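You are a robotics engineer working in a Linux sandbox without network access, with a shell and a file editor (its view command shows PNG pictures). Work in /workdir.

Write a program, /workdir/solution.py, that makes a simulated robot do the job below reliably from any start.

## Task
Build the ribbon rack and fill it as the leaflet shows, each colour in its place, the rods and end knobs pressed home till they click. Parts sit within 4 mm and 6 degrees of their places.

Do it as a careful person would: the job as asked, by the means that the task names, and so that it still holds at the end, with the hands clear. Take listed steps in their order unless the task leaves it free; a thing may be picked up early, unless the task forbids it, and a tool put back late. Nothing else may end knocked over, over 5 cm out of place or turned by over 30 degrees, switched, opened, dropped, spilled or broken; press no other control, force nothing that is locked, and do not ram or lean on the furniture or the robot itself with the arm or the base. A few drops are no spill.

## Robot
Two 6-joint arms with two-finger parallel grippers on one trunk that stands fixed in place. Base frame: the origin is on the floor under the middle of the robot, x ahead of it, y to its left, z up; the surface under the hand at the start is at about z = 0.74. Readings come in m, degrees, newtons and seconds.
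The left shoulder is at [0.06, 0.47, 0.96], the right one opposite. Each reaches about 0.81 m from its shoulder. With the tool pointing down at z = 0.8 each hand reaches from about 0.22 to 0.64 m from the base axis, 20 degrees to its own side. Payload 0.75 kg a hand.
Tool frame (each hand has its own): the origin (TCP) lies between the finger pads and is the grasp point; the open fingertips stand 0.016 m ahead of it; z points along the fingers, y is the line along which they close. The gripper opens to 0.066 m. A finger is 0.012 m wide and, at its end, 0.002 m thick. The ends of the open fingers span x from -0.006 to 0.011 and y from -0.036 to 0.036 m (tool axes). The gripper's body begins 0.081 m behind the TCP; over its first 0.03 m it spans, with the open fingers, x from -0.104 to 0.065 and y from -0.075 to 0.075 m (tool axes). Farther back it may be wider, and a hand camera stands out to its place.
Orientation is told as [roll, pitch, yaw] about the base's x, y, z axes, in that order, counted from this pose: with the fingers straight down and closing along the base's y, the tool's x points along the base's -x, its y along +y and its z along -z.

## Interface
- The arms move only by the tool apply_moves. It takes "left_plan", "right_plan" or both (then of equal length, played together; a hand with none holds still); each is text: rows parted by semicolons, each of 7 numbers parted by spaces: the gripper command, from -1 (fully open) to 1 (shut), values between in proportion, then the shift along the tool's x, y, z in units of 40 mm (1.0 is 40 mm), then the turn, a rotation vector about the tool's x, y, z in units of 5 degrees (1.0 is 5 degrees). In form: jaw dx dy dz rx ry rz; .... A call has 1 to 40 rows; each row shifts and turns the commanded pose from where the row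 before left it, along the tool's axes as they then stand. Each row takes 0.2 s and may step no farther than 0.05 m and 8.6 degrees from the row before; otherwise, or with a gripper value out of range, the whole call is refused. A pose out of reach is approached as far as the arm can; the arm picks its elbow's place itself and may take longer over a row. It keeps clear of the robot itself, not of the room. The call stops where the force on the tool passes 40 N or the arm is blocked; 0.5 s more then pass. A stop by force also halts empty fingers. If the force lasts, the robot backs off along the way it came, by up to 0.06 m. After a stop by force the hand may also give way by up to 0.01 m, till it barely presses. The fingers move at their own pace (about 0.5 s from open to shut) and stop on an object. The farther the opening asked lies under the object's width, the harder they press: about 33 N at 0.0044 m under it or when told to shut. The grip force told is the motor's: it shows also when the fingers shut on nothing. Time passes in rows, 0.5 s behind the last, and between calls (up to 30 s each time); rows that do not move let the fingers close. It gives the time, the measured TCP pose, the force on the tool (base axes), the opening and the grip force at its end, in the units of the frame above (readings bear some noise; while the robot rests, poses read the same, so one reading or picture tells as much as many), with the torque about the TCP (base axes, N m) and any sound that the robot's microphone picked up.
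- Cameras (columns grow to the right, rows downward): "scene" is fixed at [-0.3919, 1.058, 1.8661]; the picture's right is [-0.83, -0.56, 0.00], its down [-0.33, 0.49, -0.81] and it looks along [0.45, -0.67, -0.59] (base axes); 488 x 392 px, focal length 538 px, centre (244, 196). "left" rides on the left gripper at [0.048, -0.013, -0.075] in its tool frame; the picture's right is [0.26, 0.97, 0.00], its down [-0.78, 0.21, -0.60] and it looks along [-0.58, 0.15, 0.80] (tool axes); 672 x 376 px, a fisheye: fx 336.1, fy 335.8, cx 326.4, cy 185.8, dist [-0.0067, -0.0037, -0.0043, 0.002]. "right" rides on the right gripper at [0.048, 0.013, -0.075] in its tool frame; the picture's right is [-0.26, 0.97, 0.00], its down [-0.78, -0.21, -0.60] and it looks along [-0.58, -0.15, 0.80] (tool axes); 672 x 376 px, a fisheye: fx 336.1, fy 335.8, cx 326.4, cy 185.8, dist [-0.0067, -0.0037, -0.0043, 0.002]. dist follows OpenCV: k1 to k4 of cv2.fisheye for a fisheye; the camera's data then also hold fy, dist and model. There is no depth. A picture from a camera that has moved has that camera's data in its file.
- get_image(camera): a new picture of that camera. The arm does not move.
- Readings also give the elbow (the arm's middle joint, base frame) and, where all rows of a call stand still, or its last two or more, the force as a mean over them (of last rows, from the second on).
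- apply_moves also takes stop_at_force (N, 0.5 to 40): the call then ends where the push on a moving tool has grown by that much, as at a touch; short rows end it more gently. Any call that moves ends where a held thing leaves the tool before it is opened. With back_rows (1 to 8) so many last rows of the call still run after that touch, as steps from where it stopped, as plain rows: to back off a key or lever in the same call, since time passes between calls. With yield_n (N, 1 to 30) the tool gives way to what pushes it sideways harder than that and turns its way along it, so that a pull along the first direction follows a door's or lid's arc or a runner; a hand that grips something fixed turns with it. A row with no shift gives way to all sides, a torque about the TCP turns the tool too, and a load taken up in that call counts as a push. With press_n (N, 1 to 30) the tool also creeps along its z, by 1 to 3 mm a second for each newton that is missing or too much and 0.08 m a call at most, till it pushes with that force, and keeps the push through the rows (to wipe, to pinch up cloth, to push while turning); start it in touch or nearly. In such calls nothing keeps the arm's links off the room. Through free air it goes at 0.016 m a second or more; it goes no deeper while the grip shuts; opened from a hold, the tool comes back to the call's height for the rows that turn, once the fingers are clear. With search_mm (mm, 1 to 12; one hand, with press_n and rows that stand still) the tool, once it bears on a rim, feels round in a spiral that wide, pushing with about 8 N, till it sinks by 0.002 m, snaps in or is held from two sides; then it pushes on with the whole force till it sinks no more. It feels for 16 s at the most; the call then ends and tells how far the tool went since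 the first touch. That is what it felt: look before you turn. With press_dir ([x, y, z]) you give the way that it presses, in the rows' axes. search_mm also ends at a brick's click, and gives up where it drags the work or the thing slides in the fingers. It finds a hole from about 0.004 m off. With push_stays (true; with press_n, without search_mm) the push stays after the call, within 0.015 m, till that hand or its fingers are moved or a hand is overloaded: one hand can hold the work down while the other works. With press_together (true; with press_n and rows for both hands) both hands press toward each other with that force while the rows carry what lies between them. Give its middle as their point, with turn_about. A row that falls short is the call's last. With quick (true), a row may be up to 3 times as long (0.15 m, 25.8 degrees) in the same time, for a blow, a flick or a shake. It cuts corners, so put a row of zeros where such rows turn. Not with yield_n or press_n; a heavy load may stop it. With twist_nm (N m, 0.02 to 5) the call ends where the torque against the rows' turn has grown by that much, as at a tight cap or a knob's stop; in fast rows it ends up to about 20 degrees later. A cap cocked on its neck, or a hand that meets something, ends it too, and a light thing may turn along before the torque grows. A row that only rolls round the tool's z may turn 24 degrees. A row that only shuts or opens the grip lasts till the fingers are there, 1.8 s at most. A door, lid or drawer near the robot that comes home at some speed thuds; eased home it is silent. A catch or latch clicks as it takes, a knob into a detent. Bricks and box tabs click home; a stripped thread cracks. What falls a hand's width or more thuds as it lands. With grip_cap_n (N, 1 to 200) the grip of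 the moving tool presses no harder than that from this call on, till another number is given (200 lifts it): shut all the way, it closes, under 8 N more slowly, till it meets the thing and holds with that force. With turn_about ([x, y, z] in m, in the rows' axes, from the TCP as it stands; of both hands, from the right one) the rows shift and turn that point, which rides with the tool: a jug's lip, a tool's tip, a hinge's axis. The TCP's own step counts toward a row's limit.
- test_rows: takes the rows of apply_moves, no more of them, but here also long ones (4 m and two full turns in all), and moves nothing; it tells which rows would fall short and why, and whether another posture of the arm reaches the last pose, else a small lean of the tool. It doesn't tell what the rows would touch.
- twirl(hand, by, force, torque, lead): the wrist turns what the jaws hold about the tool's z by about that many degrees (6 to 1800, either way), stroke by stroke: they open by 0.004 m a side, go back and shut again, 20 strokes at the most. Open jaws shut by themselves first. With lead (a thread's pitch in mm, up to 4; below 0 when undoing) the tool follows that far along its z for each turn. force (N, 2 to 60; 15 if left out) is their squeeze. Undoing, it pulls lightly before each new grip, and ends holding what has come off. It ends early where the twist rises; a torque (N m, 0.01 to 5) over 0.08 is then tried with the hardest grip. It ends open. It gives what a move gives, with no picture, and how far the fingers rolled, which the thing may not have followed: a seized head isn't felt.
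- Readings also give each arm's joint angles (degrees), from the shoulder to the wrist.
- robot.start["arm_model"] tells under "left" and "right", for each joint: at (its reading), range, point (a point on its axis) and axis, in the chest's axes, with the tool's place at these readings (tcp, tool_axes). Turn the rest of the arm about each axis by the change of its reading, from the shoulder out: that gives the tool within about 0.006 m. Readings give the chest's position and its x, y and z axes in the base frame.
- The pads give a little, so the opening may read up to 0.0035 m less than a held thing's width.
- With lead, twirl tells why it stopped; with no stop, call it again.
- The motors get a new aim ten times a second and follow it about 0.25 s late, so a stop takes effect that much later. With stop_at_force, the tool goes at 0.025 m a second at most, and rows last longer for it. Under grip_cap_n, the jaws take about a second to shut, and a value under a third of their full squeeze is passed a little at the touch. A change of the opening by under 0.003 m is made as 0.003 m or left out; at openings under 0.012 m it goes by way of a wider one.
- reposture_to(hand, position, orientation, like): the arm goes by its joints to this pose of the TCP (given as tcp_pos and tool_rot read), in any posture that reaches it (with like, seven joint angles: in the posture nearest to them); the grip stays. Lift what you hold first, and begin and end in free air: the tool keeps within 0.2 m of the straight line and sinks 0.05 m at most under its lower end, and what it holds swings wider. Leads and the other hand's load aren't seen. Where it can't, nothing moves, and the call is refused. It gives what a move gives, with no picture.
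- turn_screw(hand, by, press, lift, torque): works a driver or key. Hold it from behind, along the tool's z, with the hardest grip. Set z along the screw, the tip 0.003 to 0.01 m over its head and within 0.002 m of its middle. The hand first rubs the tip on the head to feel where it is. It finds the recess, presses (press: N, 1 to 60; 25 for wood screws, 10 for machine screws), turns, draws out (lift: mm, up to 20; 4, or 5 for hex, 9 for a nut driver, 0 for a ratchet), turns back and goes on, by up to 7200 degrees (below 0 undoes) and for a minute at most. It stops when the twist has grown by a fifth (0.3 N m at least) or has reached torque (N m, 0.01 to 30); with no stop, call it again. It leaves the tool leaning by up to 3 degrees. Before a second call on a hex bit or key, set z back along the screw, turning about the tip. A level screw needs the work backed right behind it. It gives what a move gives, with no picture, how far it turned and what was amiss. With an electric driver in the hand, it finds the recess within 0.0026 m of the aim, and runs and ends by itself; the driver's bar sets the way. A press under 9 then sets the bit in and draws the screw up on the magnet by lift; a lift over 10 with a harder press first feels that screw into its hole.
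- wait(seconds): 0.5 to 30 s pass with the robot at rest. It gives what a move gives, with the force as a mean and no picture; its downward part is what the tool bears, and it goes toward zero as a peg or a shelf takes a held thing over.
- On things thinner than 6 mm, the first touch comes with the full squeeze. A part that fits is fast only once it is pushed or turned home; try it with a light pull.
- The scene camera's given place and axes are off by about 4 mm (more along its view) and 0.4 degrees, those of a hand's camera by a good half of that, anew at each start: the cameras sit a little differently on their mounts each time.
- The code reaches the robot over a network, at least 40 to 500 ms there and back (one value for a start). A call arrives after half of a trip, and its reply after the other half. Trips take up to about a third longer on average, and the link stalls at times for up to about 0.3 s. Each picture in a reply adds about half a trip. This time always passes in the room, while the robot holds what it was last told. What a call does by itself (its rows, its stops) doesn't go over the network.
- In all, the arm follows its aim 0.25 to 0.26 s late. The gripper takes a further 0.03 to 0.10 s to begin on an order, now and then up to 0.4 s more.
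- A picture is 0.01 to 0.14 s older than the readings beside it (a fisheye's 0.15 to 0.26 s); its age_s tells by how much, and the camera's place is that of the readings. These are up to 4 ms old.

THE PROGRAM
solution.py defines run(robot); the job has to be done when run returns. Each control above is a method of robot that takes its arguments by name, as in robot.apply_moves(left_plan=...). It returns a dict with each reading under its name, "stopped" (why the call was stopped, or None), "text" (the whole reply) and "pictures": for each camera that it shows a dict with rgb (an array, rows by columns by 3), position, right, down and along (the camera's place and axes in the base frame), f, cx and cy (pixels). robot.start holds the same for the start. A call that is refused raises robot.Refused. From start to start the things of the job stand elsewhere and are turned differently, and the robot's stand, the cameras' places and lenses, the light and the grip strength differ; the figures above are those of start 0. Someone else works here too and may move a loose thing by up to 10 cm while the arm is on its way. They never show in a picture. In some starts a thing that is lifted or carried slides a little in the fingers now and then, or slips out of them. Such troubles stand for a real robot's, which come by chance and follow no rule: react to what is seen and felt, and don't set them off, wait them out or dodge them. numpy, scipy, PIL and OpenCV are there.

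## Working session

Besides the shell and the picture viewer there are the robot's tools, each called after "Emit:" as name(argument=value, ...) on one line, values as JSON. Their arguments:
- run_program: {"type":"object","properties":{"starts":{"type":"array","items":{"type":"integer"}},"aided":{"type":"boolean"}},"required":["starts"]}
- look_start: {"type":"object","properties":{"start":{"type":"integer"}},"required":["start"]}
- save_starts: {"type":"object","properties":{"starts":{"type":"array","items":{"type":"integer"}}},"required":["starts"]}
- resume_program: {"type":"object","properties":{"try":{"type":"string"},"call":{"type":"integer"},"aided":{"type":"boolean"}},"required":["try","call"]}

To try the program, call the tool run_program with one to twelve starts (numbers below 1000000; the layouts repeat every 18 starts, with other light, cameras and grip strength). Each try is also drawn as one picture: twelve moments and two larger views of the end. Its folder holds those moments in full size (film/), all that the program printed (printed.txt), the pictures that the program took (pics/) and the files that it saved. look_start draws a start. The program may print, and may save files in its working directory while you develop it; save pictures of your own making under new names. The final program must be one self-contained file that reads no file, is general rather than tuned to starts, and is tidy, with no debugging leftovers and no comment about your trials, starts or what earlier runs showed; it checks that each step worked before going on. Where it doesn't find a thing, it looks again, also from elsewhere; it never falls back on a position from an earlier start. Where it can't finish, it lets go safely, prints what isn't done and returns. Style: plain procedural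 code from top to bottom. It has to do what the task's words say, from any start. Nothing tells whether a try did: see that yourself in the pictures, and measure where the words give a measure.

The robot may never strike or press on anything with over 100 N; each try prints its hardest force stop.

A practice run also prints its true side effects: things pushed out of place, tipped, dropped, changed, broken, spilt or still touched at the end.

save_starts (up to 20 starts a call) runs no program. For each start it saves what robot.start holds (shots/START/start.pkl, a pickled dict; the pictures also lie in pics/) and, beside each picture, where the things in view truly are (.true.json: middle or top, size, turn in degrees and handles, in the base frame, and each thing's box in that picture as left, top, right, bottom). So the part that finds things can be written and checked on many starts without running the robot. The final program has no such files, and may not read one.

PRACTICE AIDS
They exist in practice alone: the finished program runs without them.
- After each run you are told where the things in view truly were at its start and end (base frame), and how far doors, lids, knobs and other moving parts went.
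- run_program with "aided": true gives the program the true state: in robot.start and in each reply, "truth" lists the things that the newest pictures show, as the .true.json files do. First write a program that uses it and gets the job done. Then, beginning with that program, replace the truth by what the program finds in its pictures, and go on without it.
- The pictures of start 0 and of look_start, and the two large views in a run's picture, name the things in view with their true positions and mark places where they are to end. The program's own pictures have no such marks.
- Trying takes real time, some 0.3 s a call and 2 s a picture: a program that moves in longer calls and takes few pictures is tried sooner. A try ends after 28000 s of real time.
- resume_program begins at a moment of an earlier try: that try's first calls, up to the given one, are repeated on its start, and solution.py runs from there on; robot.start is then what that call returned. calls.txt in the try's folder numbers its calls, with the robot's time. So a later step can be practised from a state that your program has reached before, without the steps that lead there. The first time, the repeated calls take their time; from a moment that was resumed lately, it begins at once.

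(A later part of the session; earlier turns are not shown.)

```bash
cd /workdir/w; wc -l p*.py harness.py; cat p1_geom.py p2_shapes.py
```

```text
   148 p1_geom.py
   194 p2_shapes.py
   524 p3_filter.py
   279 p4_find.py
   205 p5_move.py
   166 p6_plan.py
   165 p7_grasp.py
   240 p8_job.py
   395 p9_main.py
    13 plot.py
    65 harness.py
  2394 total
"""Builds the ribbon rack with two arms and their hand cameras.

Every part has a shape model. Its edges are fitted to the hand pictures, and one Kalman filter keeps the
poses of the parts together with the errors of the arms' readings. All moves aim at the filter's poses.
Lengths are in metres (in mm where a table says so), angles in degrees. Poses are 4 x 4 matrices.
"""
import cv2
import numpy as np
from scipy.linalg import block_diag
from scipy.optimize import linear_sum_assignment
from scipy.spatial import ConvexHull

MM = 0.001
DEG = np.pi / 180
X, Y, Z = np.eye(3)
HANDS = ("left", "right")
OTHER = {"left": "right", "right": "left"}
TABLE = 0.74


# ---------------------------------------------------------------- poses

def unit(v):
    return np.asarray(v, float) / (np.linalg.norm(v) + 1e-12)


def skew(v):
    return np.array([[0, -v[2], v[1]], [v[2], 0, -v[0]], [-v[1], v[0], 0]])


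def rotation(vector):
    return cv2.Rodrigues(np.array(vector, float))[0]


def turn(axis, degrees):
    return rotation(unit(axis) * degrees * DEG)


def rotation_vector(R):
    sine = np.array([R[2, 1] - R[1, 2], R[0, 2] - R[2, 0], R[1, 0] - R[0, 1]]) / 2
    angle = np.arctan2(np.linalg.norm(sine), (np.trace(R) - 1) / 2)
    return unit(sine) * angle if angle < 3 else cv2.Rodrigues(np.array(R, float))[0].ravel()


def swing(a, b):
    """The least rotation that takes direction a to direction b."""
    axis = np.cross(a, b)
    return rotation(unit(axis) * np.arctan2(np.linalg.norm(axis), np.dot(a, b)))


def pose(R=None, p=(0, 0, 0)):
    T = np.eye(4)
    T[:3, 3] = p
    if R is not None:
        T[:3, :3] = R
    return T


def shift(x, y, z):
    return pose(None, np.array([x, y, z]) * MM)


def moved(T, step):
    return pose(T[:3, :3], T[:3, 3] + step)


def inverse(T):
    return pose(T[:3, :3].T, -T[:3, :3].T @ T[:3, 3])


def apply(T, points):
    return np.asarray(points) @ T[:3, :3].T + T[:3, 3]


def from_twist(twist):
    return pose(rotation(twist[3:]), twist[:3])


def to_twist(T):
    return np.r_[T[:3, 3], rotation_vector(T[:3, :3])]


def adjoint(T):
    A = np.zeros((6, 6))
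    A[:3, :3] = A[3:, 3:] = T[:3, :3]
    A[:3, 3:] = skew(T[:3, 3]) @ T[:3, :3]
    return A


def blend(A, B, part):
    R = A[:3, :3] @ rotation(rotation_vector(A[:3, :3].T @ B[:3, :3]) * part)
    return pose(R, A[:3, 3] + (B[:3, 3] - A[:3, 3]) * part)


def apart(A, B):
    """Distance and angle between two poses."""
    twist = to_twist(inverse(A) @ B)
    return np.linalg.norm(twist[:3]), np.linalg.norm(twist[3:]) / DEG


def heading(T):
    return np.arctan2(T[1, 0], T[0, 0]) / DEG


def wrap(degrees):
    return (degrees + 180) % 360 - 180


# ---------------------------------------------------------------- the arms' kinematics

SIDE = {"left": -1, "right": 1}
UPPER_ARM, FOREARM, HAND_LENGTH, ARM_BEND = 0.3059, 0.3, 0.1997, 78.77
FLANGE = np.array([[0, 0, 1.0], [0, 1, 0], [-1, 0, 0]])
DOWN = np.diag([-1.0, 1, -1])


def shoulder(hand):
    return np.array([0.06, -0.47 * SIDE[hand], 0.96])


def links(hand, q):
    """The tool's pose, and a point and the axis of each joint."""
    s = SIDE[hand]
    waist = turn(Z, s * q[0])
    elbow = shoulder(hand) + waist @ turn(Y, q[1] - ARM_BEND) @ X * UPPER_ARM
    forearm = waist @ turn(Y, q[1] + q[2] - 90)
    wrist = elbow + forearm[:, 0] * FOREARM
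    rolled = forearm @ turn(X, s * q[3])
    R = rolled @ turn(Y, q[4]) @ turn(X, s * q[5]) @ FLANGE
    points = np.array([shoulder(hand), shoulder(hand), elbow, wrist, wrist, wrist])
    axes = np.array([s * Z, waist[:, 1], waist[:, 1], s * forearm[:, 0], rolled[:, 1], s * R[:, 2]])
    return pose(R, wrist + R[:, 2] * HAND_LENGTH), points, axes


def joints_for(hand, T):
    """The joint angles for a tool pose, with the elbow up and the wrist bent down."""
    s = SIDE[hand]
    wrist = T[:3, 3] - T[:3, 2] * HAND_LENGTH - shoulder(hand)
    rise = np.arcsin(wrist[2] / np.linalg.norm(wrist)) / DEG
    d = np.clip(np.linalg.norm(wrist), 0.05, UPPER_ARM + FOREARM - 1e-5)
    upper = np.arccos((UPPER_ARM ** 2 + d * d - FOREARM ** 2) / (2 * UPPER_ARM * d)) / DEG
    lower = np.arccos((FOREARM ** 2 + d * d - UPPER_ARM ** 2) / (2 * FOREARM * d)) / DEG
    waist = np.arctan2(wrist[1], wrist[0]) / DEG
    lift = ARM_BEND - rise - upper
    bend = 90 - lift - rise + lower
    M = (turn(Z, waist) @ turn(Y, lift + bend - 90)).T @ T[:3, :3] @ FLANGE.T
    return np.array([s * waist, lift, bend, s * np.arctan2(M[1, 0], -M[2, 0]) / DEG,
                     np.arccos(np.clip(M[0, 0], -1, 1)) / DEG, s * np.arctan2(M[0, 1], M[0, 2]) / DEG])


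# ---------------------------------------------------------------- shapes (given in mm)
# The rack's frame lies in the middle of the base's top: x along the slot toward the upright's tall end,
# y along the rods toward the upright. Every part has these axes when it is in its place.

OUTLINE, CREASE, HOLLOW = 0, 1, 2      # an edge shows only against the background, always, or as a dark hole's rim
FAINT = 3                              # an outline in front of something of the same colour


def edge_points(points, along, face_a, face_b, kind, spacing):
    count = len(points)
    index = np.arange(count) - count // 2
    rank = np.where(index == 0, 16, np.minimum(index & -index, 16))
    columns = [points * MM] + [np.broadcast_to(v, (count, 3)) for v in (along, face_a, face_b)]
    return np.column_stack(columns + [np.full(count, kind), rank * spacing * MM, np.zeros(count)])


def straight_edge(a, b, face_a, face_b, kind, margin=2.0):
    length = np.linalg.norm(np.subtract(b, a))
    steps = np.arange(margin, length - margin + 0.01, 1.5)
    steps += (length - margin - steps[-1]) / 2
    along = unit(np.subtract(b, a))
    return edge_points(a + steps[:, None] * along, along, face_a, face_b, kind, 1.5)


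def round_edge(centre, face, radius, kind):
    count = 16 if radius < 6 else 32 if radius < 15 else 96
    angles = np.arange(count)[:, None] * 2 * np.pi / count
    across = unit(np.cross(face, [0.3, 0.5, 0.8]))
    out = across * np.cos(angles) + np.cross(face, across) * np.sin(angles)
    wall = -out if kind == HOLLOW else out
    return edge_points(centre + radius * out, np.cross(face, out), face, wall, kind, 2 * np.pi * radius / count)


def prism(outline, axis, low, high, kinds=(OUTLINE, CREASE, OUTLINE), margin=2.0):
    """A convex outline drawn out along an axis. kinds: those of the low, high and side edges, or None."""
    outline = np.array(outline, float)
    runs = np.roll(outline, -1, 0) - outline
    normals = np.insert([unit([v, -u]) for u, v in runs], axis, 0, axis=1)
    up = np.eye(3)[axis]
    lows, highs = np.insert(outline, axis, low, axis=1), np.insert(outline, axis, high, axis=1)
    edges = []
    for i, normal in enumerate(normals):
        j = (i + 1) % len(normals)
        for kind, a, b, face in zip(kinds, (lows[i], highs[i], lows[j]), (lows[j], highs[j], highs[j]),
                                    (-up, up, normals[j])):
            if kind is not None:
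                edges.append(straight_edge(a, b, normal, face, kind, margin))
    corners = np.vstack([lows, highs]) * MM
    planes = np.vstack([normals, -up, up])
    return {"corners": corners, "planes": planes, "offsets": (corners @ planes.T).max(0), "edges": edges}


def block(xs, ys, zs, kinds=(None, None, None), margin=2.0):
    return prism([(xs[0], ys[0]), (xs[1], ys[0]), (xs[1], ys[1]), (xs[0], ys[1])], 2, *zs, kinds, margin)


def drum(centre, axis, low, high, radius, rims=(None, None), sides=True):
    """A cylinder. rims: the kinds of its low and high rims, or None."""
    centre = np.array(centre, float)
    ends = [centre + axis * low, centre + axis * high]
    edges = [round_edge(end, face, radius, kind) for end, face, kind in zip(ends, (-axis, axis), rims)
             if kind is not None]
    corners = np.vstack([round_edge(end, axis, radius, CREASE)[::1 if radius < 6 else 2 if radius < 15 else 4, :3]
                         for end in ends])
    return {"corners": corners, "start": ends[0] * MM, "axis": axis, "length": (high - low) * MM,
            "radius": radius * MM, "sides": sides, "edges": edges}


def hull(corners):
    """The convex body round some corners."""
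    corners = np.array(corners, float) * MM
    planes = np.unique(ConvexHull(corners).equations.round(6), axis=0)
    return {"corners": corners, "planes": planes[:, :3], "offsets": -planes[:, 3], "edges": []}


def shape(colour, solids, marks=(), rounding=0):
    """marks: edges that belong to no solid; rounding: the radius of the first solid's edges."""
    for solid in solids:
        solid["centre"] = (solid["corners"].min(0) + solid["corners"].max(0)) / 2
        solid["reach"] = np.linalg.norm(solid["corners"] - solid["centre"], axis=1).max() * 1.02
    for rows in solids[0]["edges"]:
        rows[:, 14] = rounding * MM
    edges = [rows for solid in solids for rows in solid["edges"]] + list(marks)
    return {"colour": colour, "solids": solids, "edges": np.vstack(edges + [np.zeros((0, 15))])}


SLOT_X, SLOT_Y, SLOT_HALF = 15.4, 74.75, 9.1
BASE_SIZE, FEET = (120, 110, 28), 2.5
BAR_X, BAR_Y, BAR_LEGS = -105.0, -9.9, 50.0
BAR_SHOULDER, BAR_FOOT = 21.0, 33.0
UPRIGHT_HALF, TENON = 8.85, 22.3
ROD_HOLES = [(-72.0, 42.0), (0.0, 76.9), (72.0, 111.7)]
ROD_ENDS = [111.0, 92.7, 74.3]
PEG, COLLAR, TIP = 12.0, 7.5, 9.8
SPOOL_WIDTH, SPOOL_RADIUS = 18.0, 28.0
KNOB_HALF, KNOB_RADIUS = 9.0, 12.95


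def base_shape():
    x, y, height = BASE_SIZE
    rim = np.array([(-45.9, 64.7, 0), (74.0, 64.7, 0), (74.0, 84.6, 0), (-45.9, 84.6, 0)])
    marks = [straight_edge(rim[i], rim[(i + 1) % 4], Z, wall, HOLLOW) for i, wall in enumerate((Y, -X, -Y, X))]
    marks += [round_edge([BAR_X, BAR_Y + s * BAR_LEGS, -0.5], Z, 3.2, HOLLOW) for s in (-1, 1)]
    return shape("beech", [block((-x, x), (-y, y), (FEET - height, 0), (OUTLINE, CREASE, None), 6)], marks)


def upright_shape():
    plate = prism([(-99.7, 0), (99.7, 0), (99.7, 141.2), (50.7, 141.2), (-99.7, 69.6)], 1, -UPRIGHT_HALF, UPRIGHT_HALF,
                  (CREASE, CREASE, OUTLINE))
    plate["edges"] = [rows[(rows[:, 2] > 0) | (abs(rows[:, 0]) > 61 * MM)] for rows in plate["edges"]]
    tenon = block((-59.8, 59.8), (-UPRIGHT_HALF, UPRIGHT_HALF), (-TENON, 0), (OUTLINE, None, OUTLINE))
    holes = [round_edge([x, -UPRIGHT_HALF, z], -Y, 5.0, HOLLOW) for x, z in ROD_HOLES]
    return shape("walnut", [plate, tenon], holes)


def rod_shape(end):
    return shape("beech", [drum((0, 0, 0), Y, 0, PEG, 5.0, (None, OUTLINE)),
                           drum((0, 0, 0), Y, -COLLAR, 0, 10.95, (CREASE, CREASE)),
                           drum((0, 0, 0), Y, TIP - end, -COLLAR, 6.0, (OUTLINE, None)),
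                           drum((0, 0, 0), Y, -end, TIP - end, 3.95, (CREASE, None))])


def knob_shape():
    return shape("walnut", [drum((0, 0, 0), Y, -KNOB_HALF, KNOB_HALF, KNOB_RADIUS, (OUTLINE, OUTLINE))],
                 [round_edge([0, KNOB_HALF, 0], Y, 4.15, HOLLOW)], 2.1)


def spool_shape(colour):
    half = SPOOL_WIDTH / 2
    return shape(colour, [drum((0, 0, 0), Y, -half, half, SPOOL_RADIUS, (CREASE, CREASE), False)],
                 [round_edge([0, s * half, 0], s * Y, 7.9, HOLLOW) for s in (-1, 1)])


def bar_shape():
    beam = block((-6.9, 6.9), (-63.8, 63.8), (-7.1, 7.1), (OUTLINE, OUTLINE, OUTLINE), 3)
    legs = [drum((0, s * BAR_LEGS, 0), Z, -BAR_SHOULDER, -7, 5.9, (OUTLINE, None)) for s in (-1, 1)]
    pegs = [drum((0, s * BAR_LEGS, 0), Z, 0.5 - BAR_FOOT, -BAR_SHOULDER, 2.9, (OUTLINE, None)) for s in (-1, 1)]
    return shape("walnut", [beam] + legs + pegs, rounding=2.8)


ROD_HOMES = [(119.7 - 52.1 * k, -66.3, 22.3) for k in range(3)]
KNOB_HOMES = [(-45.3, -75.9 - 55.2 * k, 19.4) for k in range(3)]
BAR_HOME = (-112.3, -121.3, 41.0)


def mat_shape():
    cradles = [block((x - 10.5, x + 10.5), (y - s - 3.5, y - s + 3.5), (6, 20))
               for (x, y, _), end in zip(ROD_HOMES, ROD_ENDS) for s in (17, end - 19)]
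    cradles += [block((x - 14, x + 14), (y - 7, y + 7), (6, 10)) for x, y, _ in KNOB_HOMES]
    return shape("felt", [block((-150, 150), (-221.5, 28.5), (0, 6), (None, OUTLINE, None), 4),
                          block((-56, 56), (-16, 16), (6, 24.5)), block((-127, -99), (-184, -58), (6, 18.5))] + cradles)


def tray_shape():
    rails = [block((x + s * 23 - 3.5, x + s * 23 + 3.5), (-112, 112), (6, 13)) for x in (-98, 0, 98) for s in (-1, 1)]
    return shape("plywood", [block((-150, 150), (-120, 120), (1.1, 6), (OUTLINE, OUTLINE, None), 4)] + rails)


def stand_shape():
    """The room that the leaflet's stand takes, from the middle between the mat and the tray."""
    return shape(None, [hull([(x, y, z) for x, z in ((165, 0), (400, 0), (400, 330), (350, 330)) for y in (-250, 250)])])


def slab_shape():
    """The slab on which the robot's arms stand."""
    return shape(None, [block((-250, 185), (-600, 600), (770, 831))])


FINGER_OUTLINE = [[(9.5, 0, 15.7), (-1.4, 0, 15.7), (-11.7, 2.9, -12), (-23.3, 6.1, -45)],
                  [(8.4, 2.4, 15.5), (13.1, 12.5, -8), (18.6, 24.1, -35)]]
FINGER_BODY = [[(9.5, 0, 15.7), (-1.4, 0, 15.7), (8.4, 2.4, 15.7), (-1, 2.4, 15.7), (13.1, 12.5, -8), (-10, 12.5, -8),
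                (19.5, 25, -37), (-21, 25, -37), (19.5, 5, -37), (-21, 5, -37)],
               [(x, y, z) for x, z in ((19.5, -37), (26.5, -43), (28, -52), (22, -85), (-25, -85), (-31, -50),
                                       (-21, -37)) for y in (5.5, 28)]]


def finger_shape(side, outlined):
    """A finger with its inner face at y = 0; outlined: with the edges that the hand's own camera sees."""
    mirror = np.array([1, side, 1])
    marks = []
    for line in FINGER_OUTLINE if outlined else []:
        line = np.array(line) * mirror
        for a, b in zip(line, line[1:]):
            out = np.cross(b - a, a - [48, 0, -75])
            out = unit(out) * np.sign(out @ (a - mirror * [5, 6, -10]))
            marks.append(straight_edge(a, b, out, out, CREASE))
    return shape("finger", [hull(np.array(corners) * mirror) for corners in FINGER_BODY], marks)


def hand_shape():
    return shape("finger", [block((-40, 30), (-75, 75), (-125, -81)), block((-110, -30), (-24, 24), (-135, -81)),
                            block((25, 65), (-25, 25), (-100, -72)), drum((0, 0, 0), Z, -230, -125, 36, sides=False)])
```

```bash
cd /workdir/w; cat p3_filter.py
```

```text
# ---------------------------------------------------------------- the filter
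# Each thing has a pose on its parent (None: the room) and six places in the covariance, for a small twist
# in its own frame. A hand's parent pose is what its readings and its arm's errors give.

ARM_SPREAD = np.r_[np.full(6, 2 * DEG), np.full(4, 0.7 * DEG), np.full(3, 10 * MM), np.full(3, 4 * MM),
                   np.full(3, 0.7 * DEG)]       # joint offsets, sag of four joints, arm's place, tool's place
WOBBLE = np.r_[np.full(3, 0.7 * MM), np.full(3, 0.2 * DEG)]     # what these errors leave unexplained
READ_MOUNT = {"left": from_twist(np.array([0.0477, -0.0126, -0.0738, -0.5434, -0.419, 1.2644])),
              "right": from_twist(np.array([0.0477, 0.0128, -0.0753, -0.448, -0.583, 1.7593]))}
MOUNT = {hand: pose(READ_MOUNT[hand][:3, :3], [0.048, 0.013 * SIDE[hand], -0.0757]) for hand in HANDS}

things = {}
arms = {}
world = {}


def spread(mm, degrees, axes=None):
    """A covariance from spreads along and about some axes."""
    A = adjoint(pose(axes))
    return A @ np.diag(np.r_[np.ones(3) * mm * MM, np.ones(3) * degrees * DEG] ** 2) @ A.T


def reserve(count):
    size = len(world["cov"])
    world["cov"] = np.pad(world["cov"], (0, count))
    return slice(size, size + count)


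def put(name, parent, T, cov, form=None):
    """Sets a thing's pose anew, forgetting what was known of it."""
    if name not in things:
        things[name] = {"at": reserve(6), "shape": form}
    thing = things[name]
    thing.update(parent=parent, pose=T, lost=False)
    world["cov"][thing["at"], :] = world["cov"][:, thing["at"]] = 0
    world["cov"][thing["at"], thing["at"]] = cov


def loosen(name, cov):
    world["cov"][things[name]["at"], things[name]["at"]] += cov


def relax(name, home, keep, cov):
    """Lets a thing's pose fall back toward a home, about which it varies by cov; keep is the share that stays."""
    thing = things[name]
    thing["pose"] = home @ from_twist(to_twist(inverse(home) @ thing["pose"]) * keep)
    world["cov"][thing["at"], :] *= keep
    world["cov"][:, thing["at"]] *= keep
    loosen(name, cov * (1 - keep ** 2))


def true_tool(hand, read):
    """Where the tool is at a reading, and how that depends on the arm's errors (a twist in the room)."""
    errors = arms[hand]["errors"]
    q = joints_for(hand, read)
    ideal, points, axes = links(hand, q)
    weight = np.einsum("ij,ij->i", np.cross(ideal[:3, 3] - ideal[:3, 2] * 0.1 - points, Z), axes)
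    sag = np.zeros((6, 4))
    sag[1:5] = np.diag(weight[1:5] / [0.5, 0.3, 0.1, 0.1])
    bent, points, axes = links(hand, q + (errors[:6] + sag @ errors[6:10]) / DEG)
    T = moved(bent @ inverse(ideal) @ read, errors[10:13]) @ from_twist(errors[13:])
    joints = np.column_stack([np.cross(points + errors[10:13], axes), axes]).T
    return T, np.hstack([joints, joints @ sag, np.eye(6, 3), adjoint(T)])


def ease(hand, T):
    """How many degrees the nearest joint is from a limit or a singular posture when the tool is truly at T;
    below 0, it is out of reach."""
    errors = arms[hand]["errors"]
    q = joints_for(hand, moved(T @ from_twist(-errors[13:]), -errors[10:13])) - errors[:6] / DEG
    return min(68 - q[1], q[2] - 26, 150 - q[2], 120 - abs(q[3]), q[4] - 12, 118 - q[4], 168 - abs(q[5]))


def where(name):
    if name is None:
        return np.eye(4)
    return (arms[name]["tool"] if name in HANDS else where(things[name]["parent"])) @ things[name]["pose"]


def on(parent, name):
    """A thing's pose in another thing's frame."""
    return inverse(where(parent)) @ where(name)


def riding(name, carrier):
    return name is not None and (name == carrier or riding(things[name]["parent"], carrier))


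def root(name):
    """The thing, on the table or in a hand, on which a thing rides."""
    parent = things[name]["parent"]
    return name if parent is None or parent in HANDS else root(parent)


def lost(name):
    return things[root(name)]["lost"]


def family(carrier):
    """A thing and all that rides on it."""
    return [name for name in things if riding(name, carrier)]


def dependence(name):
    """How a thing's pose, as a twist in the room, depends on the filter's state."""
    A = np.zeros((6, len(world["cov"])))
    while name is not None:
        A[:, things[name]["at"]] = adjoint(where(name))
        if name in HANDS:
            A[:, arms[name]["at"]] = arms[name]["slopes"]
        name = things[name]["parent"]
    return A


def relation(name, against):
    """How a thing's pose relative to another thing, as a twist in its own frame, depends on the state."""
    return adjoint(inverse(where(name))) @ (dependence(name) - dependence(against))


def doubt(name, against):
    A = relation(name, against)
    return A @ world["cov"] @ A.T


def hand_over(name, parent):
    """Lets a thing ride on another parent from now on."""
    thing, A, cov = things[name], relation(name, parent), world["cov"]
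    rows = A @ cov
    rows[:, thing["at"]] = rows @ A.T
    cov[thing["at"], :], cov[:, thing["at"]] = rows, rows.T
    thing.update(pose=on(parent, name), parent=parent)


def measure(name, against, T, cov):
    """Corrects the filter by a thing's pose on another thing, known to within cov."""
    A = relation(name, against)
    gain = world["cov"] @ A.T @ np.linalg.inv(A @ world["cov"] @ A.T + cov)
    correct(snapshot(), gain @ to_twist(inverse(on(against, name)) @ T))
    world["cov"] = world["cov"] - gain @ (A @ world["cov"])


def snapshot():
    return {n: t["pose"] for n, t in things.items()}, {h: a["errors"] for h, a in arms.items()}


def correct(start, change):
    """Sets the state to a snapshot plus a change."""
    for name, T in start[0].items():
        step = change[things[name]["at"]]
        things[name]["pose"] = T @ from_twist(step) if step.any() else T
    for hand, arm in arms.items():
        arm["errors"] = start[1][hand] + change[arm["at"]]
        arm["tool"], arm["slopes"] = true_tool(hand, arm["read"])


def note_pose(hand, read):
    """Takes a new reading of a tool's pose; the unexplained error is renewed as the arm moves."""
    arm = arms[hand]
    distance, angle = apart(arm["read"], read)
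    relax(hand, np.eye(4), np.exp(-(distance + angle * 0.003) / 0.06 - 0.01), np.diag(WOBBLE ** 2))
    arm["read"] = read
    arm["tool"], arm["slopes"] = true_tool(hand, read)


def read_pose(reply, hand):
    roll, pitch, yaw = reply[hand + "_tool_rot"]
    return pose(turn(Z, yaw) @ turn(Y, pitch) @ turn(X, roll) @ DOWN, reply[hand + "_tcp_pos"])


def note_gap(hand, gap):
    arms[hand]["gap"] = gap
    for side in (-1, 1):
        things[f"{hand} finger {side}"]["pose"] = pose(None, Y * side * gap / 2)


def start_filter(reply):
    for table in (things, arms, world):
        table.clear()
    world.update(cov=np.zeros((0, 0)), white={})
    for hand in HANDS:
        read = read_pose(reply, hand)
        arm = arms[hand] = {"at": reserve(len(ARM_SPREAD)), "errors": np.zeros(len(ARM_SPREAD)), "read": read}
        arm["tool"], arm["slopes"] = true_tool(hand, read)
        cov = np.diag(ARM_SPREAD ** 2)
        tip = np.hstack([np.eye(3), -skew(read[:3, 3])]) @ arm["slopes"]      # the tool's place is off by a few mm only
        gain = cov @ tip.T @ np.linalg.inv(tip @ cov @ tip.T + np.eye(3) * (6 * MM) ** 2)
        world["cov"][arm["at"], arm["at"]] = cov - gain @ tip @ cov
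        put(hand, None, np.eye(4), np.diag(WOBBLE ** 2), hand_shape())
        put(hand + " eye", hand, MOUNT[hand], spread(2.2, 0.25))
        for side in (-1, 1):
            put(f"{hand} finger {side}", hand, np.eye(4), spread(0, 0), finger_shape(side, True))
        note_gap(hand, reply[hand + "_finger_gap"])


# ---------------------------------------------------------------- pictures

# log(red / green), log(blue / green) against the table's grey: mean, spread along and across the way from
# grey to that mean; then the least and the most brightness against the table's.
COLOURS = {
    "beech": (0.26, -0.44, 0.11, 0.05, 0.3, 3.0), "walnut": (0.36, -0.32, 0.12, 0.055, 0.08, 1.1),
    "felt": (-0.42, -0.28, 0.14, 0.07, 0.15, 1.5), "plywood": (0.27, -0.33, 0.1, 0.05, 0.2, 1.1),
    "finger": (0.03, -0.06, 0.08, 0.08, 0.0, 0.75), "black": (0.02, -0.04, 0.07, 0.07, 0.0, 0.75),
    "red": (1.0, -0.02, 0.3, 0.12, 0.1, 2.0), "orange": (0.55, -0.85, 0.25, 0.12, 0.2, 2.5),
    "yellow": (0.16, -1.1, 0.35, 0.1, 0.2, 2.5), "green": (-0.65, -0.62, 0.25, 0.12, 0.1, 2.0),
    "blue": (-0.5, 0.5, 0.22, 0.12, 0.1, 2.0), "purple": (0.42, 0.72, 0.25, 0.12, 0.1, 2.0),
    "pink": (0.58, 0.24, 0.2, 0.1, 0.25, 2.5), "teal": (-0.85, -0.06, 0.3, 0.09, 0.1, 2.0)}
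NO_MARKS = np.zeros((0, 4))


def project(lens, points):
    """Pixels of points in the camera's frame."""
    radius = np.hypot(points[..., 0], points[..., 1]) + 1e-12
    angle = np.arctan2(radius, points[..., 2])
    scale = angle * np.polyval(np.r_[lens["dist"][::-1], 1], np.minimum(angle, 1.4) ** 2) / radius
    return points[..., :2] * scale[..., None] * [lens["f"], lens["fy"]] + [lens["cx"], lens["cy"]]


def pixel_step(lens, points, directions):
    """Pixels that points move for each metre along directions."""
    return (project(lens, points + directions * 1e-5) - project(lens, points)) / 1e-5


def in_frame(view, pixels, border=3):
    size = np.array(view["image"].shape[1::-1])
    inside = ((pixels > border) & (pixels < size - 1 - border)).all(-1)
    return inside & (np.linalg.norm(pixels - [view["lens"]["cx"], view["lens"]["cy"]], axis=-1) < 345)


def sample(image, pixels):
    flat = pixels.reshape(-1, 2).astype(np.float32)
    rows = np.pad(flat, ((0, -len(flat) % 256 + 256), (0, 0))).reshape(-1, 256, 2)
    values = cv2.remap(image, rows, None, cv2.INTER_LINEAR, borderMode=cv2.BORDER_REPLICATE)
    return values.reshape(-1, *image.shape[2:])[:len(flat)].reshape(pixels.shape[:-1] + image.shape[2:])


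def tint(rgb):
    """Two logarithmic colour ratios and the logarithm of the brightness."""
    logs = np.log(rgb + 8.0)
    return np.stack([logs[..., 0] - logs[..., 1], logs[..., 2] - logs[..., 1], np.log(rgb.mean(-1) + 2.0)], -1)


def likeness(tints, colour):
    """From 0 to 1: how well tints (against the table's) go with a colour."""
    if colour == "ribbon":
        return np.max([likeness(tints, one) for one in set(SPOOL_COLOURS) - {"black"}], axis=0)
    red, blue, along, across, dark, bright = COLOURS[colour]
    way = unit([red, blue])
    a, b = tints[..., 0] - red, tints[..., 1] - blue
    off = ((a * way[0] + b * way[1]) / along) ** 2 + ((b * way[0] - a * way[1]) / across) ** 2
    light = np.maximum(0, np.maximum(np.log(dark + 1e-3) - tints[..., 2], tints[..., 2] - np.log(bright)))
    return 1 / (1 + ((off + (light / 0.1) ** 2) / 6) ** 2)


def crosses(solid, eye, rays, lengths):
    """Which rays from the eye pass through a solid before they end."""
    skin = 0.3 * MM
    if "planes" in solid:
        planes, offsets, near, far = solid["planes"], solid["offsets"] - skin, 0, lengths
    else:
        axis, start = solid["axis"], eye - solid["start"]
        planes = np.array([-axis, axis])
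        offsets = planes @ solid["start"] + [-skin, solid["length"] - skin]
        flat, start = rays - np.outer(rays @ axis, axis), start - axis * (start @ axis)
        a, b = (flat ** 2).sum(1) + 1e-12, flat @ start
        root = np.sqrt(np.maximum(b * b - a * (start @ start - (solid["radius"] - skin) ** 2), 0))
        near, far = np.maximum((-b - root) / a, 0), np.minimum((-b + root) / a, lengths)
    slopes = rays @ planes.T + 1e-12
    meets = (offsets - planes @ eye) / slopes
    return np.maximum(near, np.where(slopes < 0, meets, -9).max(1)) < np.minimum(far, np.where(slopes > 0, meets, 9).min(1))


def hidden(hand, points, names):
    """Which points, in the frame of a hand's camera, lie behind one of these things."""
    lengths = np.linalg.norm(points, axis=1)
    rays = points / lengths[:, None]
    covered = np.zeros(len(points), bool)
    camera = inverse(where(hand + " eye"))
    for name in names if len(points) else ():
        T = camera @ where(name)
        eye = inverse(T)[:3, 3]
        for solid in things[name]["shape"]["solids"]:
            centre = apply(T, solid["centre"])
            ahead = rays @ centre
            near = np.flatnonzero((centre @ centre - np.maximum(ahead, 0) ** 2 < solid["reach"] ** 2)
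                                  & (lengths > ahead - solid["reach"]) & ~covered)
            if len(near):
                covered[near] = crosses(solid, eye, rays[near] @ T[:3, :3], lengths[near])
    return covered


def facing_edges(form, eye):
    """The edge points of a shape that face an eye: place, direction, way out, kind (OUTLINE if against the
    background), the spacing that they stand for and the edge's rounding."""
    rows = [form["edges"]]
    for solid in form["solids"]:
        if solid.get("sides"):
            axis, to_eye = solid["axis"], eye - solid["start"]
            to_eye = to_eye - axis * (to_eye @ axis)
            cosine = min(solid["radius"] / np.linalg.norm(to_eye), 1)
            for side in (-1, 1):
                out = unit(to_eye) * cosine + side * np.cross(axis, unit(to_eye)) * np.sqrt(1 - cosine ** 2)
                a = (solid["start"] + out * solid["radius"]) / MM
                rows.append(straight_edge(a, a + axis * solid["length"] / MM, out + 0.3 * unit(to_eye),
                                          out - 0.3 * unit(to_eye), OUTLINE))
    rows = np.vstack(rows)
    sight = eye - rows[:, :3]
    sight /= np.linalg.norm(sight, axis=1)[:, None]
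    a, b, kind = (sight * rows[:, 6:9]).sum(1), (sight * rows[:, 9:12]).sum(1), rows[:, 12]
    if form["colour"] == "finger":
        return rows[:, :3], rows[:, 3:6], rows[:, 6:9], np.full(len(rows), OUTLINE), rows[:, 13], rows[:, 14]
    outline = (a * b < 0) & (kind != HOLLOW)
    keep = outline | ((kind == CREASE) & (np.minimum(a, b) > 0.12)) | ((kind == HOLLOW) & (a > 0.25))
    corner = (rows[:, 6:9] + rows[:, 9:12]) / (1 + (rows[:, 6:9] * rows[:, 9:12]).sum(1))[:, None]
    out = np.where(outline[:, None], rows[:, 6:9] * abs(b)[:, None] + rows[:, 9:12] * abs(a)[:, None], corner)
    out /= np.linalg.norm(out, axis=1)[:, None]
    points = rows[:, :3] + (out - corner) * rows[:, 14:]
    out = np.where((kind == HOLLOW)[:, None], rows[:, 9:12], out)
    return points[keep], rows[keep, 3:6], out[keep], np.where(outline, OUTLINE, kind)[keep], *rows[keep, 13:].T


def visible_edges(view, names):
    """The edge points of these things that the picture should show, some 4 pixels apart."""
    hand, lens = view["hand"], view["lens"]
    camera = inverse(where(hand + " eye"))
    found = []
    for number, name in enumerate(names):
        T = camera @ where(name)
        local, along, out, kind, spacing, rounding = facing_edges(things[name]["shape"], inverse(T)[:3, 3])
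        points, out = apply(T, local), out @ T[:3, :3].T
        pixels, runs = project(lens, points), pixel_step(lens, points, along @ T[:3, :3].T)
        speed = np.linalg.norm(runs, axis=1) + 1e-9
        normals = runs[:, ::-1] * [-1, 1] / speed[:, None]
        normals *= np.sign((pixel_step(lens, points, out) * normals).sum(1))[:, None]
        keep = in_frame(view, pixels) & (points[:, 2] > 0) & (spacing * speed > 3)
        keep &= name.startswith(hand) | (sample(view["fingers"], pixels) < 0.5)
        distances = np.linalg.norm(points, axis=1)
        corners = points * (1 - 4 * MM * (kind == HOLLOW) / distances)[:, None] + out * 0.42 * rounding[:, None]
        beyond = (corners + out * 0.008 * distances[:, None]) * 3
        found.append(np.column_stack([local, corners, beyond, pixels, normals, kind, np.full(len(kind), number)])[keep])
    found = np.vstack(found)
    solid = [name for name, thing in things.items() if thing["shape"] and not lost(name) and name != hand]
    fingers = [name for name in solid if name.startswith(hand)]
    colours = np.array([things[name]["shape"]["colour"] for name in names])[found[:, 14].astype(int)]
    for colour in ("walnut", "beech"):
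        rows = np.flatnonzero((colours == colour) & (found[:, 13] == OUTLINE))
        alike = [name for name in solid if things[name]["shape"]["colour"] == colour]
        found[rows[hidden(hand, found[rows, 6:9], alike)], 13] = FAINT
    covered = hidden(hand, found[:, 3:6], set(solid) - set(fingers))
    found = found[~covered & ~(hidden(hand, found[:, 3:6], fingers) & (colours != "finger"))]
    return {"local": found[:, :3], "pixels": found[:, 9:11], "normals": found[:, 11:13], "kind": found[:, 13],
            "thing": found[:, 14].astype(int)}


def paint(view, names, grow):
    """A mask of where these things lie in the picture, grown by some pixels."""
    mask = np.zeros(view["image"].shape[:2], np.uint8)
    camera = inverse(where(view["hand"] + " eye"))
    for name in names:
        for solid in things[name]["shape"]["solids"]:
            corners = apply(camera @ where(name), solid["corners"])
            corners = corners[corners[:, 2] > 0.002]
            if len(corners) > 2:
                rim = corners[cv2.convexHull((corners[:, :2] / corners[:, 2:]).astype(np.float32), returnPoints=False)[:, 0]]
                steps = np.linspace(0, 1, 6, endpoint=False)[:, None]
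                rim = (rim[:, None] * (1 - steps) + np.roll(rim, -1, 0)[:, None] * steps).reshape(-1, 3)
                cv2.fillPoly(mask, [project(view["lens"], rim).round().astype(np.int32)], 1)
    return cv2.dilate(mask, cv2.getStructuringElement(cv2.MORPH_ELLIPSE, (2 * grow + 1,) * 2)).astype(np.float32)


def edge_candidates(view, edges, names, widths):
    """Across each edge point, the three likeliest edges of the picture: offsets and scores."""
    reach = np.ceil(widths.max()) + 3
    steps = np.arange(-reach, reach + 0.1, 0.5)
    normals = edges["normals"][:, None]
    line = edges["pixels"][:, None] + steps[:, None] * normals
    rgb = sum(sample(view["image"], line + side * normals[..., ::-1] * [-1, 1]) for side in (-1, 0, 1)) / 3
    slope = np.linalg.norm(rgb[:, 2:] - rgb[:, :-2], axis=2)[:, 2:-2]
    before, peak, after = slope[:, :-2], slope[:, 1:-1], slope[:, 2:]
    inner, outer = rgb[:, :-8], rgb[:, 8:]
    offsets = steps[4:-4] + np.clip(0.25 * (before - after) / np.minimum(before - 2 * peak + after, -1e-6), -0.25, 0.25)
    contrast = np.linalg.norm(inner - outer, axis=2) / (inner.mean(2) + outer.mean(2) + 50)
    score = np.clip(contrast / 0.12, 0, 1) * np.clip(peak / 5, 0, 1) * (0.8 + 0.2 * peak / (peak.max(1, keepdims=True) + 1e-6))
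    tints = [tint(side) - view["white"] for side in (inner, outer)]
    for number, name in enumerate(names):
        rows = edges["thing"] == number
        inside, outside = (likeness(t[rows], things[name]["shape"]["colour"]) for t in tints)
        kind, darker = edges["kind"][rows, None], (tints[1] - tints[0])[rows, :, 2] < -0.03
        score[rows] *= np.select([(kind == OUTLINE) | (kind == FAINT), kind == CREASE],
                                 [(0.1 + 0.9 * inside) * (1 - 0.4 * outside), 0.7 * np.minimum(inside, outside)],
                                 (0.2 + 0.8 * inside) * darker)
    score *= (peak > before) & (peak >= after) & (abs(offsets) < widths[:, None])
    best = np.argsort(-score, axis=1)[:, :3]
    return np.take_along_axis(offsets, best, 1), np.take_along_axis(score, best, 1)


def edge_slopes(view, edges, relative):
    """How far the edge points have moved across their edges, and how that depends on their things' twists."""
    T = np.array(relative)[edges["thing"]]
    points = np.einsum("nij,nj->ni", T[:, :3, :3], edges["local"]) + T[:, :3, 3]
    pixels = project(view["lens"], points)
    pull = np.column_stack([((project(view["lens"], points + T[:, :3, k] * 1e-5) - pixels) * edges["normals"]).sum(1)
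                            for k in range(3)]) / 1e-5
    return ((pixels - edges["pixels"]) * edges["normals"]).sum(1), np.hstack([pull, np.cross(edges["local"], pull)])


def settle(view, names):
    """Fits these things' edges to the picture and corrects the filter's poses. Gives the covariance that
    follows and each thing's marks: for each edge point its pixel, its kind and whether it was found."""
    eye, count = view["hand"] + " eye", len(names)
    start, cov = snapshot(), world["cov"]
    model_error = block_diag(*[spread(0.08, 0.1) if "finger" in name else spread(0.15, 0.1) for name in names])
    extra, change, after = np.zeros(6 * count), np.zeros(len(cov)), None
    for stage in range(4):
        A = np.vstack([relation(name, eye) for name in names])
        before = A @ cov @ A.T + model_error
        edges = visible_edges(view, names)
        thing = edges["thing"]
        if len(thing) == 0:
            return cov, {name: NO_MARKS for name in names}
        slopes = edge_slopes(view, edges, [on(eye, name) for name in names])[1]
        own = before.reshape(count, 6, count, 6)[np.arange(count), :, np.arange(count)]
        doubts = np.sqrt(np.einsum("ni,nij,nj->n", slopes, own[thing], slopes))
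        widths = np.clip((3 * doubts + 2).clip(0, 18) / 2 ** stage, 3, None)
        offsets, scores = edge_candidates(view, edges, names, widths)
        for sharpen in (0.6, 0.4, 0.28):
            relative = [on(eye, name) @ from_twist(extra[6 * k:6 * k + 6]) for k, name in enumerate(names)]
            gone, slopes = edge_slopes(view, edges, relative)
            misses = offsets - gone[:, None]
            weights = scores / (1 + (misses / (widths * sharpen)[:, None]) ** 2) ** 2
            best = weights.argmax(1)[:, None]
            miss, weight, score = (np.take_along_axis(v, best, 1)[:, 0] for v in (misses, weights, scores))
            weighted = slopes * (weight / (widths * 0.3) ** 2)[:, None]
            H = block_diag(*[weighted[thing == k].T @ slopes[thing == k] for k in range(count)])
            pull = np.concatenate([weighted[thing == k].T @ miss[thing == k] for k in range(count)])
            mixing = np.linalg.inv(np.eye(6 * count) + H @ before)
            force = mixing @ (pull + H @ (A @ change + extra))
            change, extra = cov @ (A.T @ force), model_error @ force
            correct(start, change)
        if widths.max() <= 3:
            break
    after = cov - cov @ A.T @ (mixing @ H) @ A @ cov
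    good = (abs(miss) < 1.2) & (score > 0.15)
    return (after + after.T) / 2, {name: np.column_stack([edges["pixels"], edges["kind"], good])[thing == k]
                                   for k, name in enumerate(names)}


def support(marks, kinds=(OUTLINE, HOLLOW, FAINT)):
    """How many edge points of these kinds should show, and which share of them was found."""
    marks = marks[np.isin(marks[:, 2], kinds)]
    count = np.where((marks[:, 2] == FAINT) & (marks[:, 3] == 0), 0.35, 1).sum()
    return count, marks[:, 3].sum() / max(1, count)


def agreement(marks, name):
    """For a thing and all that rides on it: edge points found less those missed, and the share found."""
    points, share = support(np.vstack([NO_MARKS] + [rows for other, rows in marks.items() if riding(other, name)]))
    return points * (2 * share - 1), share if points >= 12 else 1


def pixel_doubts(view, names):
    """For each thing of which the picture should show enough: by how many pixels its edges may be off."""
    eye, edges = view["hand"] + " eye", visible_edges(view, names)
    slopes = edge_slopes(view, edges, [on(eye, name) for name in names])[1]
    own = [slopes[edges["thing"] == k] for k in range(len(names))]
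    return {name: np.sqrt(((rows @ doubt(name, eye)) * rows).sum(1).mean())
            for name, rows in zip(names, own) if len(rows) >= 6}


def fit(view, sought=()):
    """Corrects the filter by a picture, beginning with the sought things and those whose places in it are best
    known. Things whose edges aren't where they should be are left out."""
    hand, view["marks"] = view["hand"], {}
    unseen = (OTHER[hand], hand) if arms[hand]["gap"] < 8 * MM else OTHER[hand]
    left = [name for name, thing in things.items() if thing["shape"] and len(thing["shape"]["edges"])
            and not lost(name) and not name.startswith(unseen)]
    for first in (True, False):
        doubts = pixel_doubts(view, left) if left else {}
        least = min([value for name, value in doubts.items() if things[name]["parent"] != hand], default=0)
        limit = np.clip(1.25 * least, 5, 12) if first and not sought else 5
        names = [name for name, value in doubts.items() if value < limit or any(riding(name, one) for one in sought)]
        left = [name for name in doubts if name not in names]
        start = snapshot()
        while names:
            cov, marks = settle(view, names)
            view["marks"].update(marks)
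            poor = [name for name in names if support(marks[name])[1] < (0.5 if doubts[name] < 3 else 0.65)
                    or root(name) not in sought and agreement(marks, root(name))[1] < 0.6]
            if not poor:
                world["cov"] = cov
                break
            correct(start, np.zeros(len(cov)))
            names = [name for name in names if name not in poor]


def plane_pixels(view, points):
    """Pixels of points of the room, and whether the picture shows them past the fingers."""
    local = apply(inverse(where(view["hand"] + " eye")), points)
    pixels = project(view["lens"], local)
    return pixels, in_frame(view, pixels) & (local[..., 2] > 0) & (sample(view["fingers"], pixels) < 0.5)


def make_view(hand, picture):
    """Takes in a hand's picture with the reading that comes with it."""
    axes = np.column_stack([picture["right"], picture["down"], picture["along"]])
    u, _, v = np.linalg.svd(axes)
    note_pose(hand, pose(u @ v, picture["position"]) @ inverse(READ_MOUNT[hand]))
    view = {"hand": hand, "marks": {}, "lens": {key: picture[key] for key in ("f", "fy", "cx", "cy", "dist")},
            "image": cv2.GaussianBlur(picture["rgb"].astype(np.float32), (0, 0), 0.6)}
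    fingers = [f"{hand} finger {side}" for side in (-1, 1)]
    view["fingers"] = paint(view, fingers, 5 if hand in world["white"] else 16)
    xs, ys = np.meshgrid(np.arange(0.3, 0.66, 0.008), np.arange(-0.6, 0.55, 0.008))
    pixels, shown = plane_pixels(view, np.column_stack([xs.ravel(), ys.ravel(), np.full(xs.size, TABLE)]))
    tints = tint(sample(view["image"], pixels[shown]))
    tints = tints[(tints[:, 2] > np.log(55)) & (tints[:, 2] < np.log(215))]
    white = world["white"].get(hand, np.array([0, 0.03, np.log(130)]))
    for window in (0.06, 0.04) if hand in world["white"] else (0.22, 0.12, 0.06):
        grey = tints[np.linalg.norm(tints[:, :2] - white[:2], axis=1) < window]
        if len(grey) > 150:
            white = np.median(grey, axis=0)
    world["white"].setdefault(hand, white)
    view["white"] = white.astype(np.float32)
    return view
```

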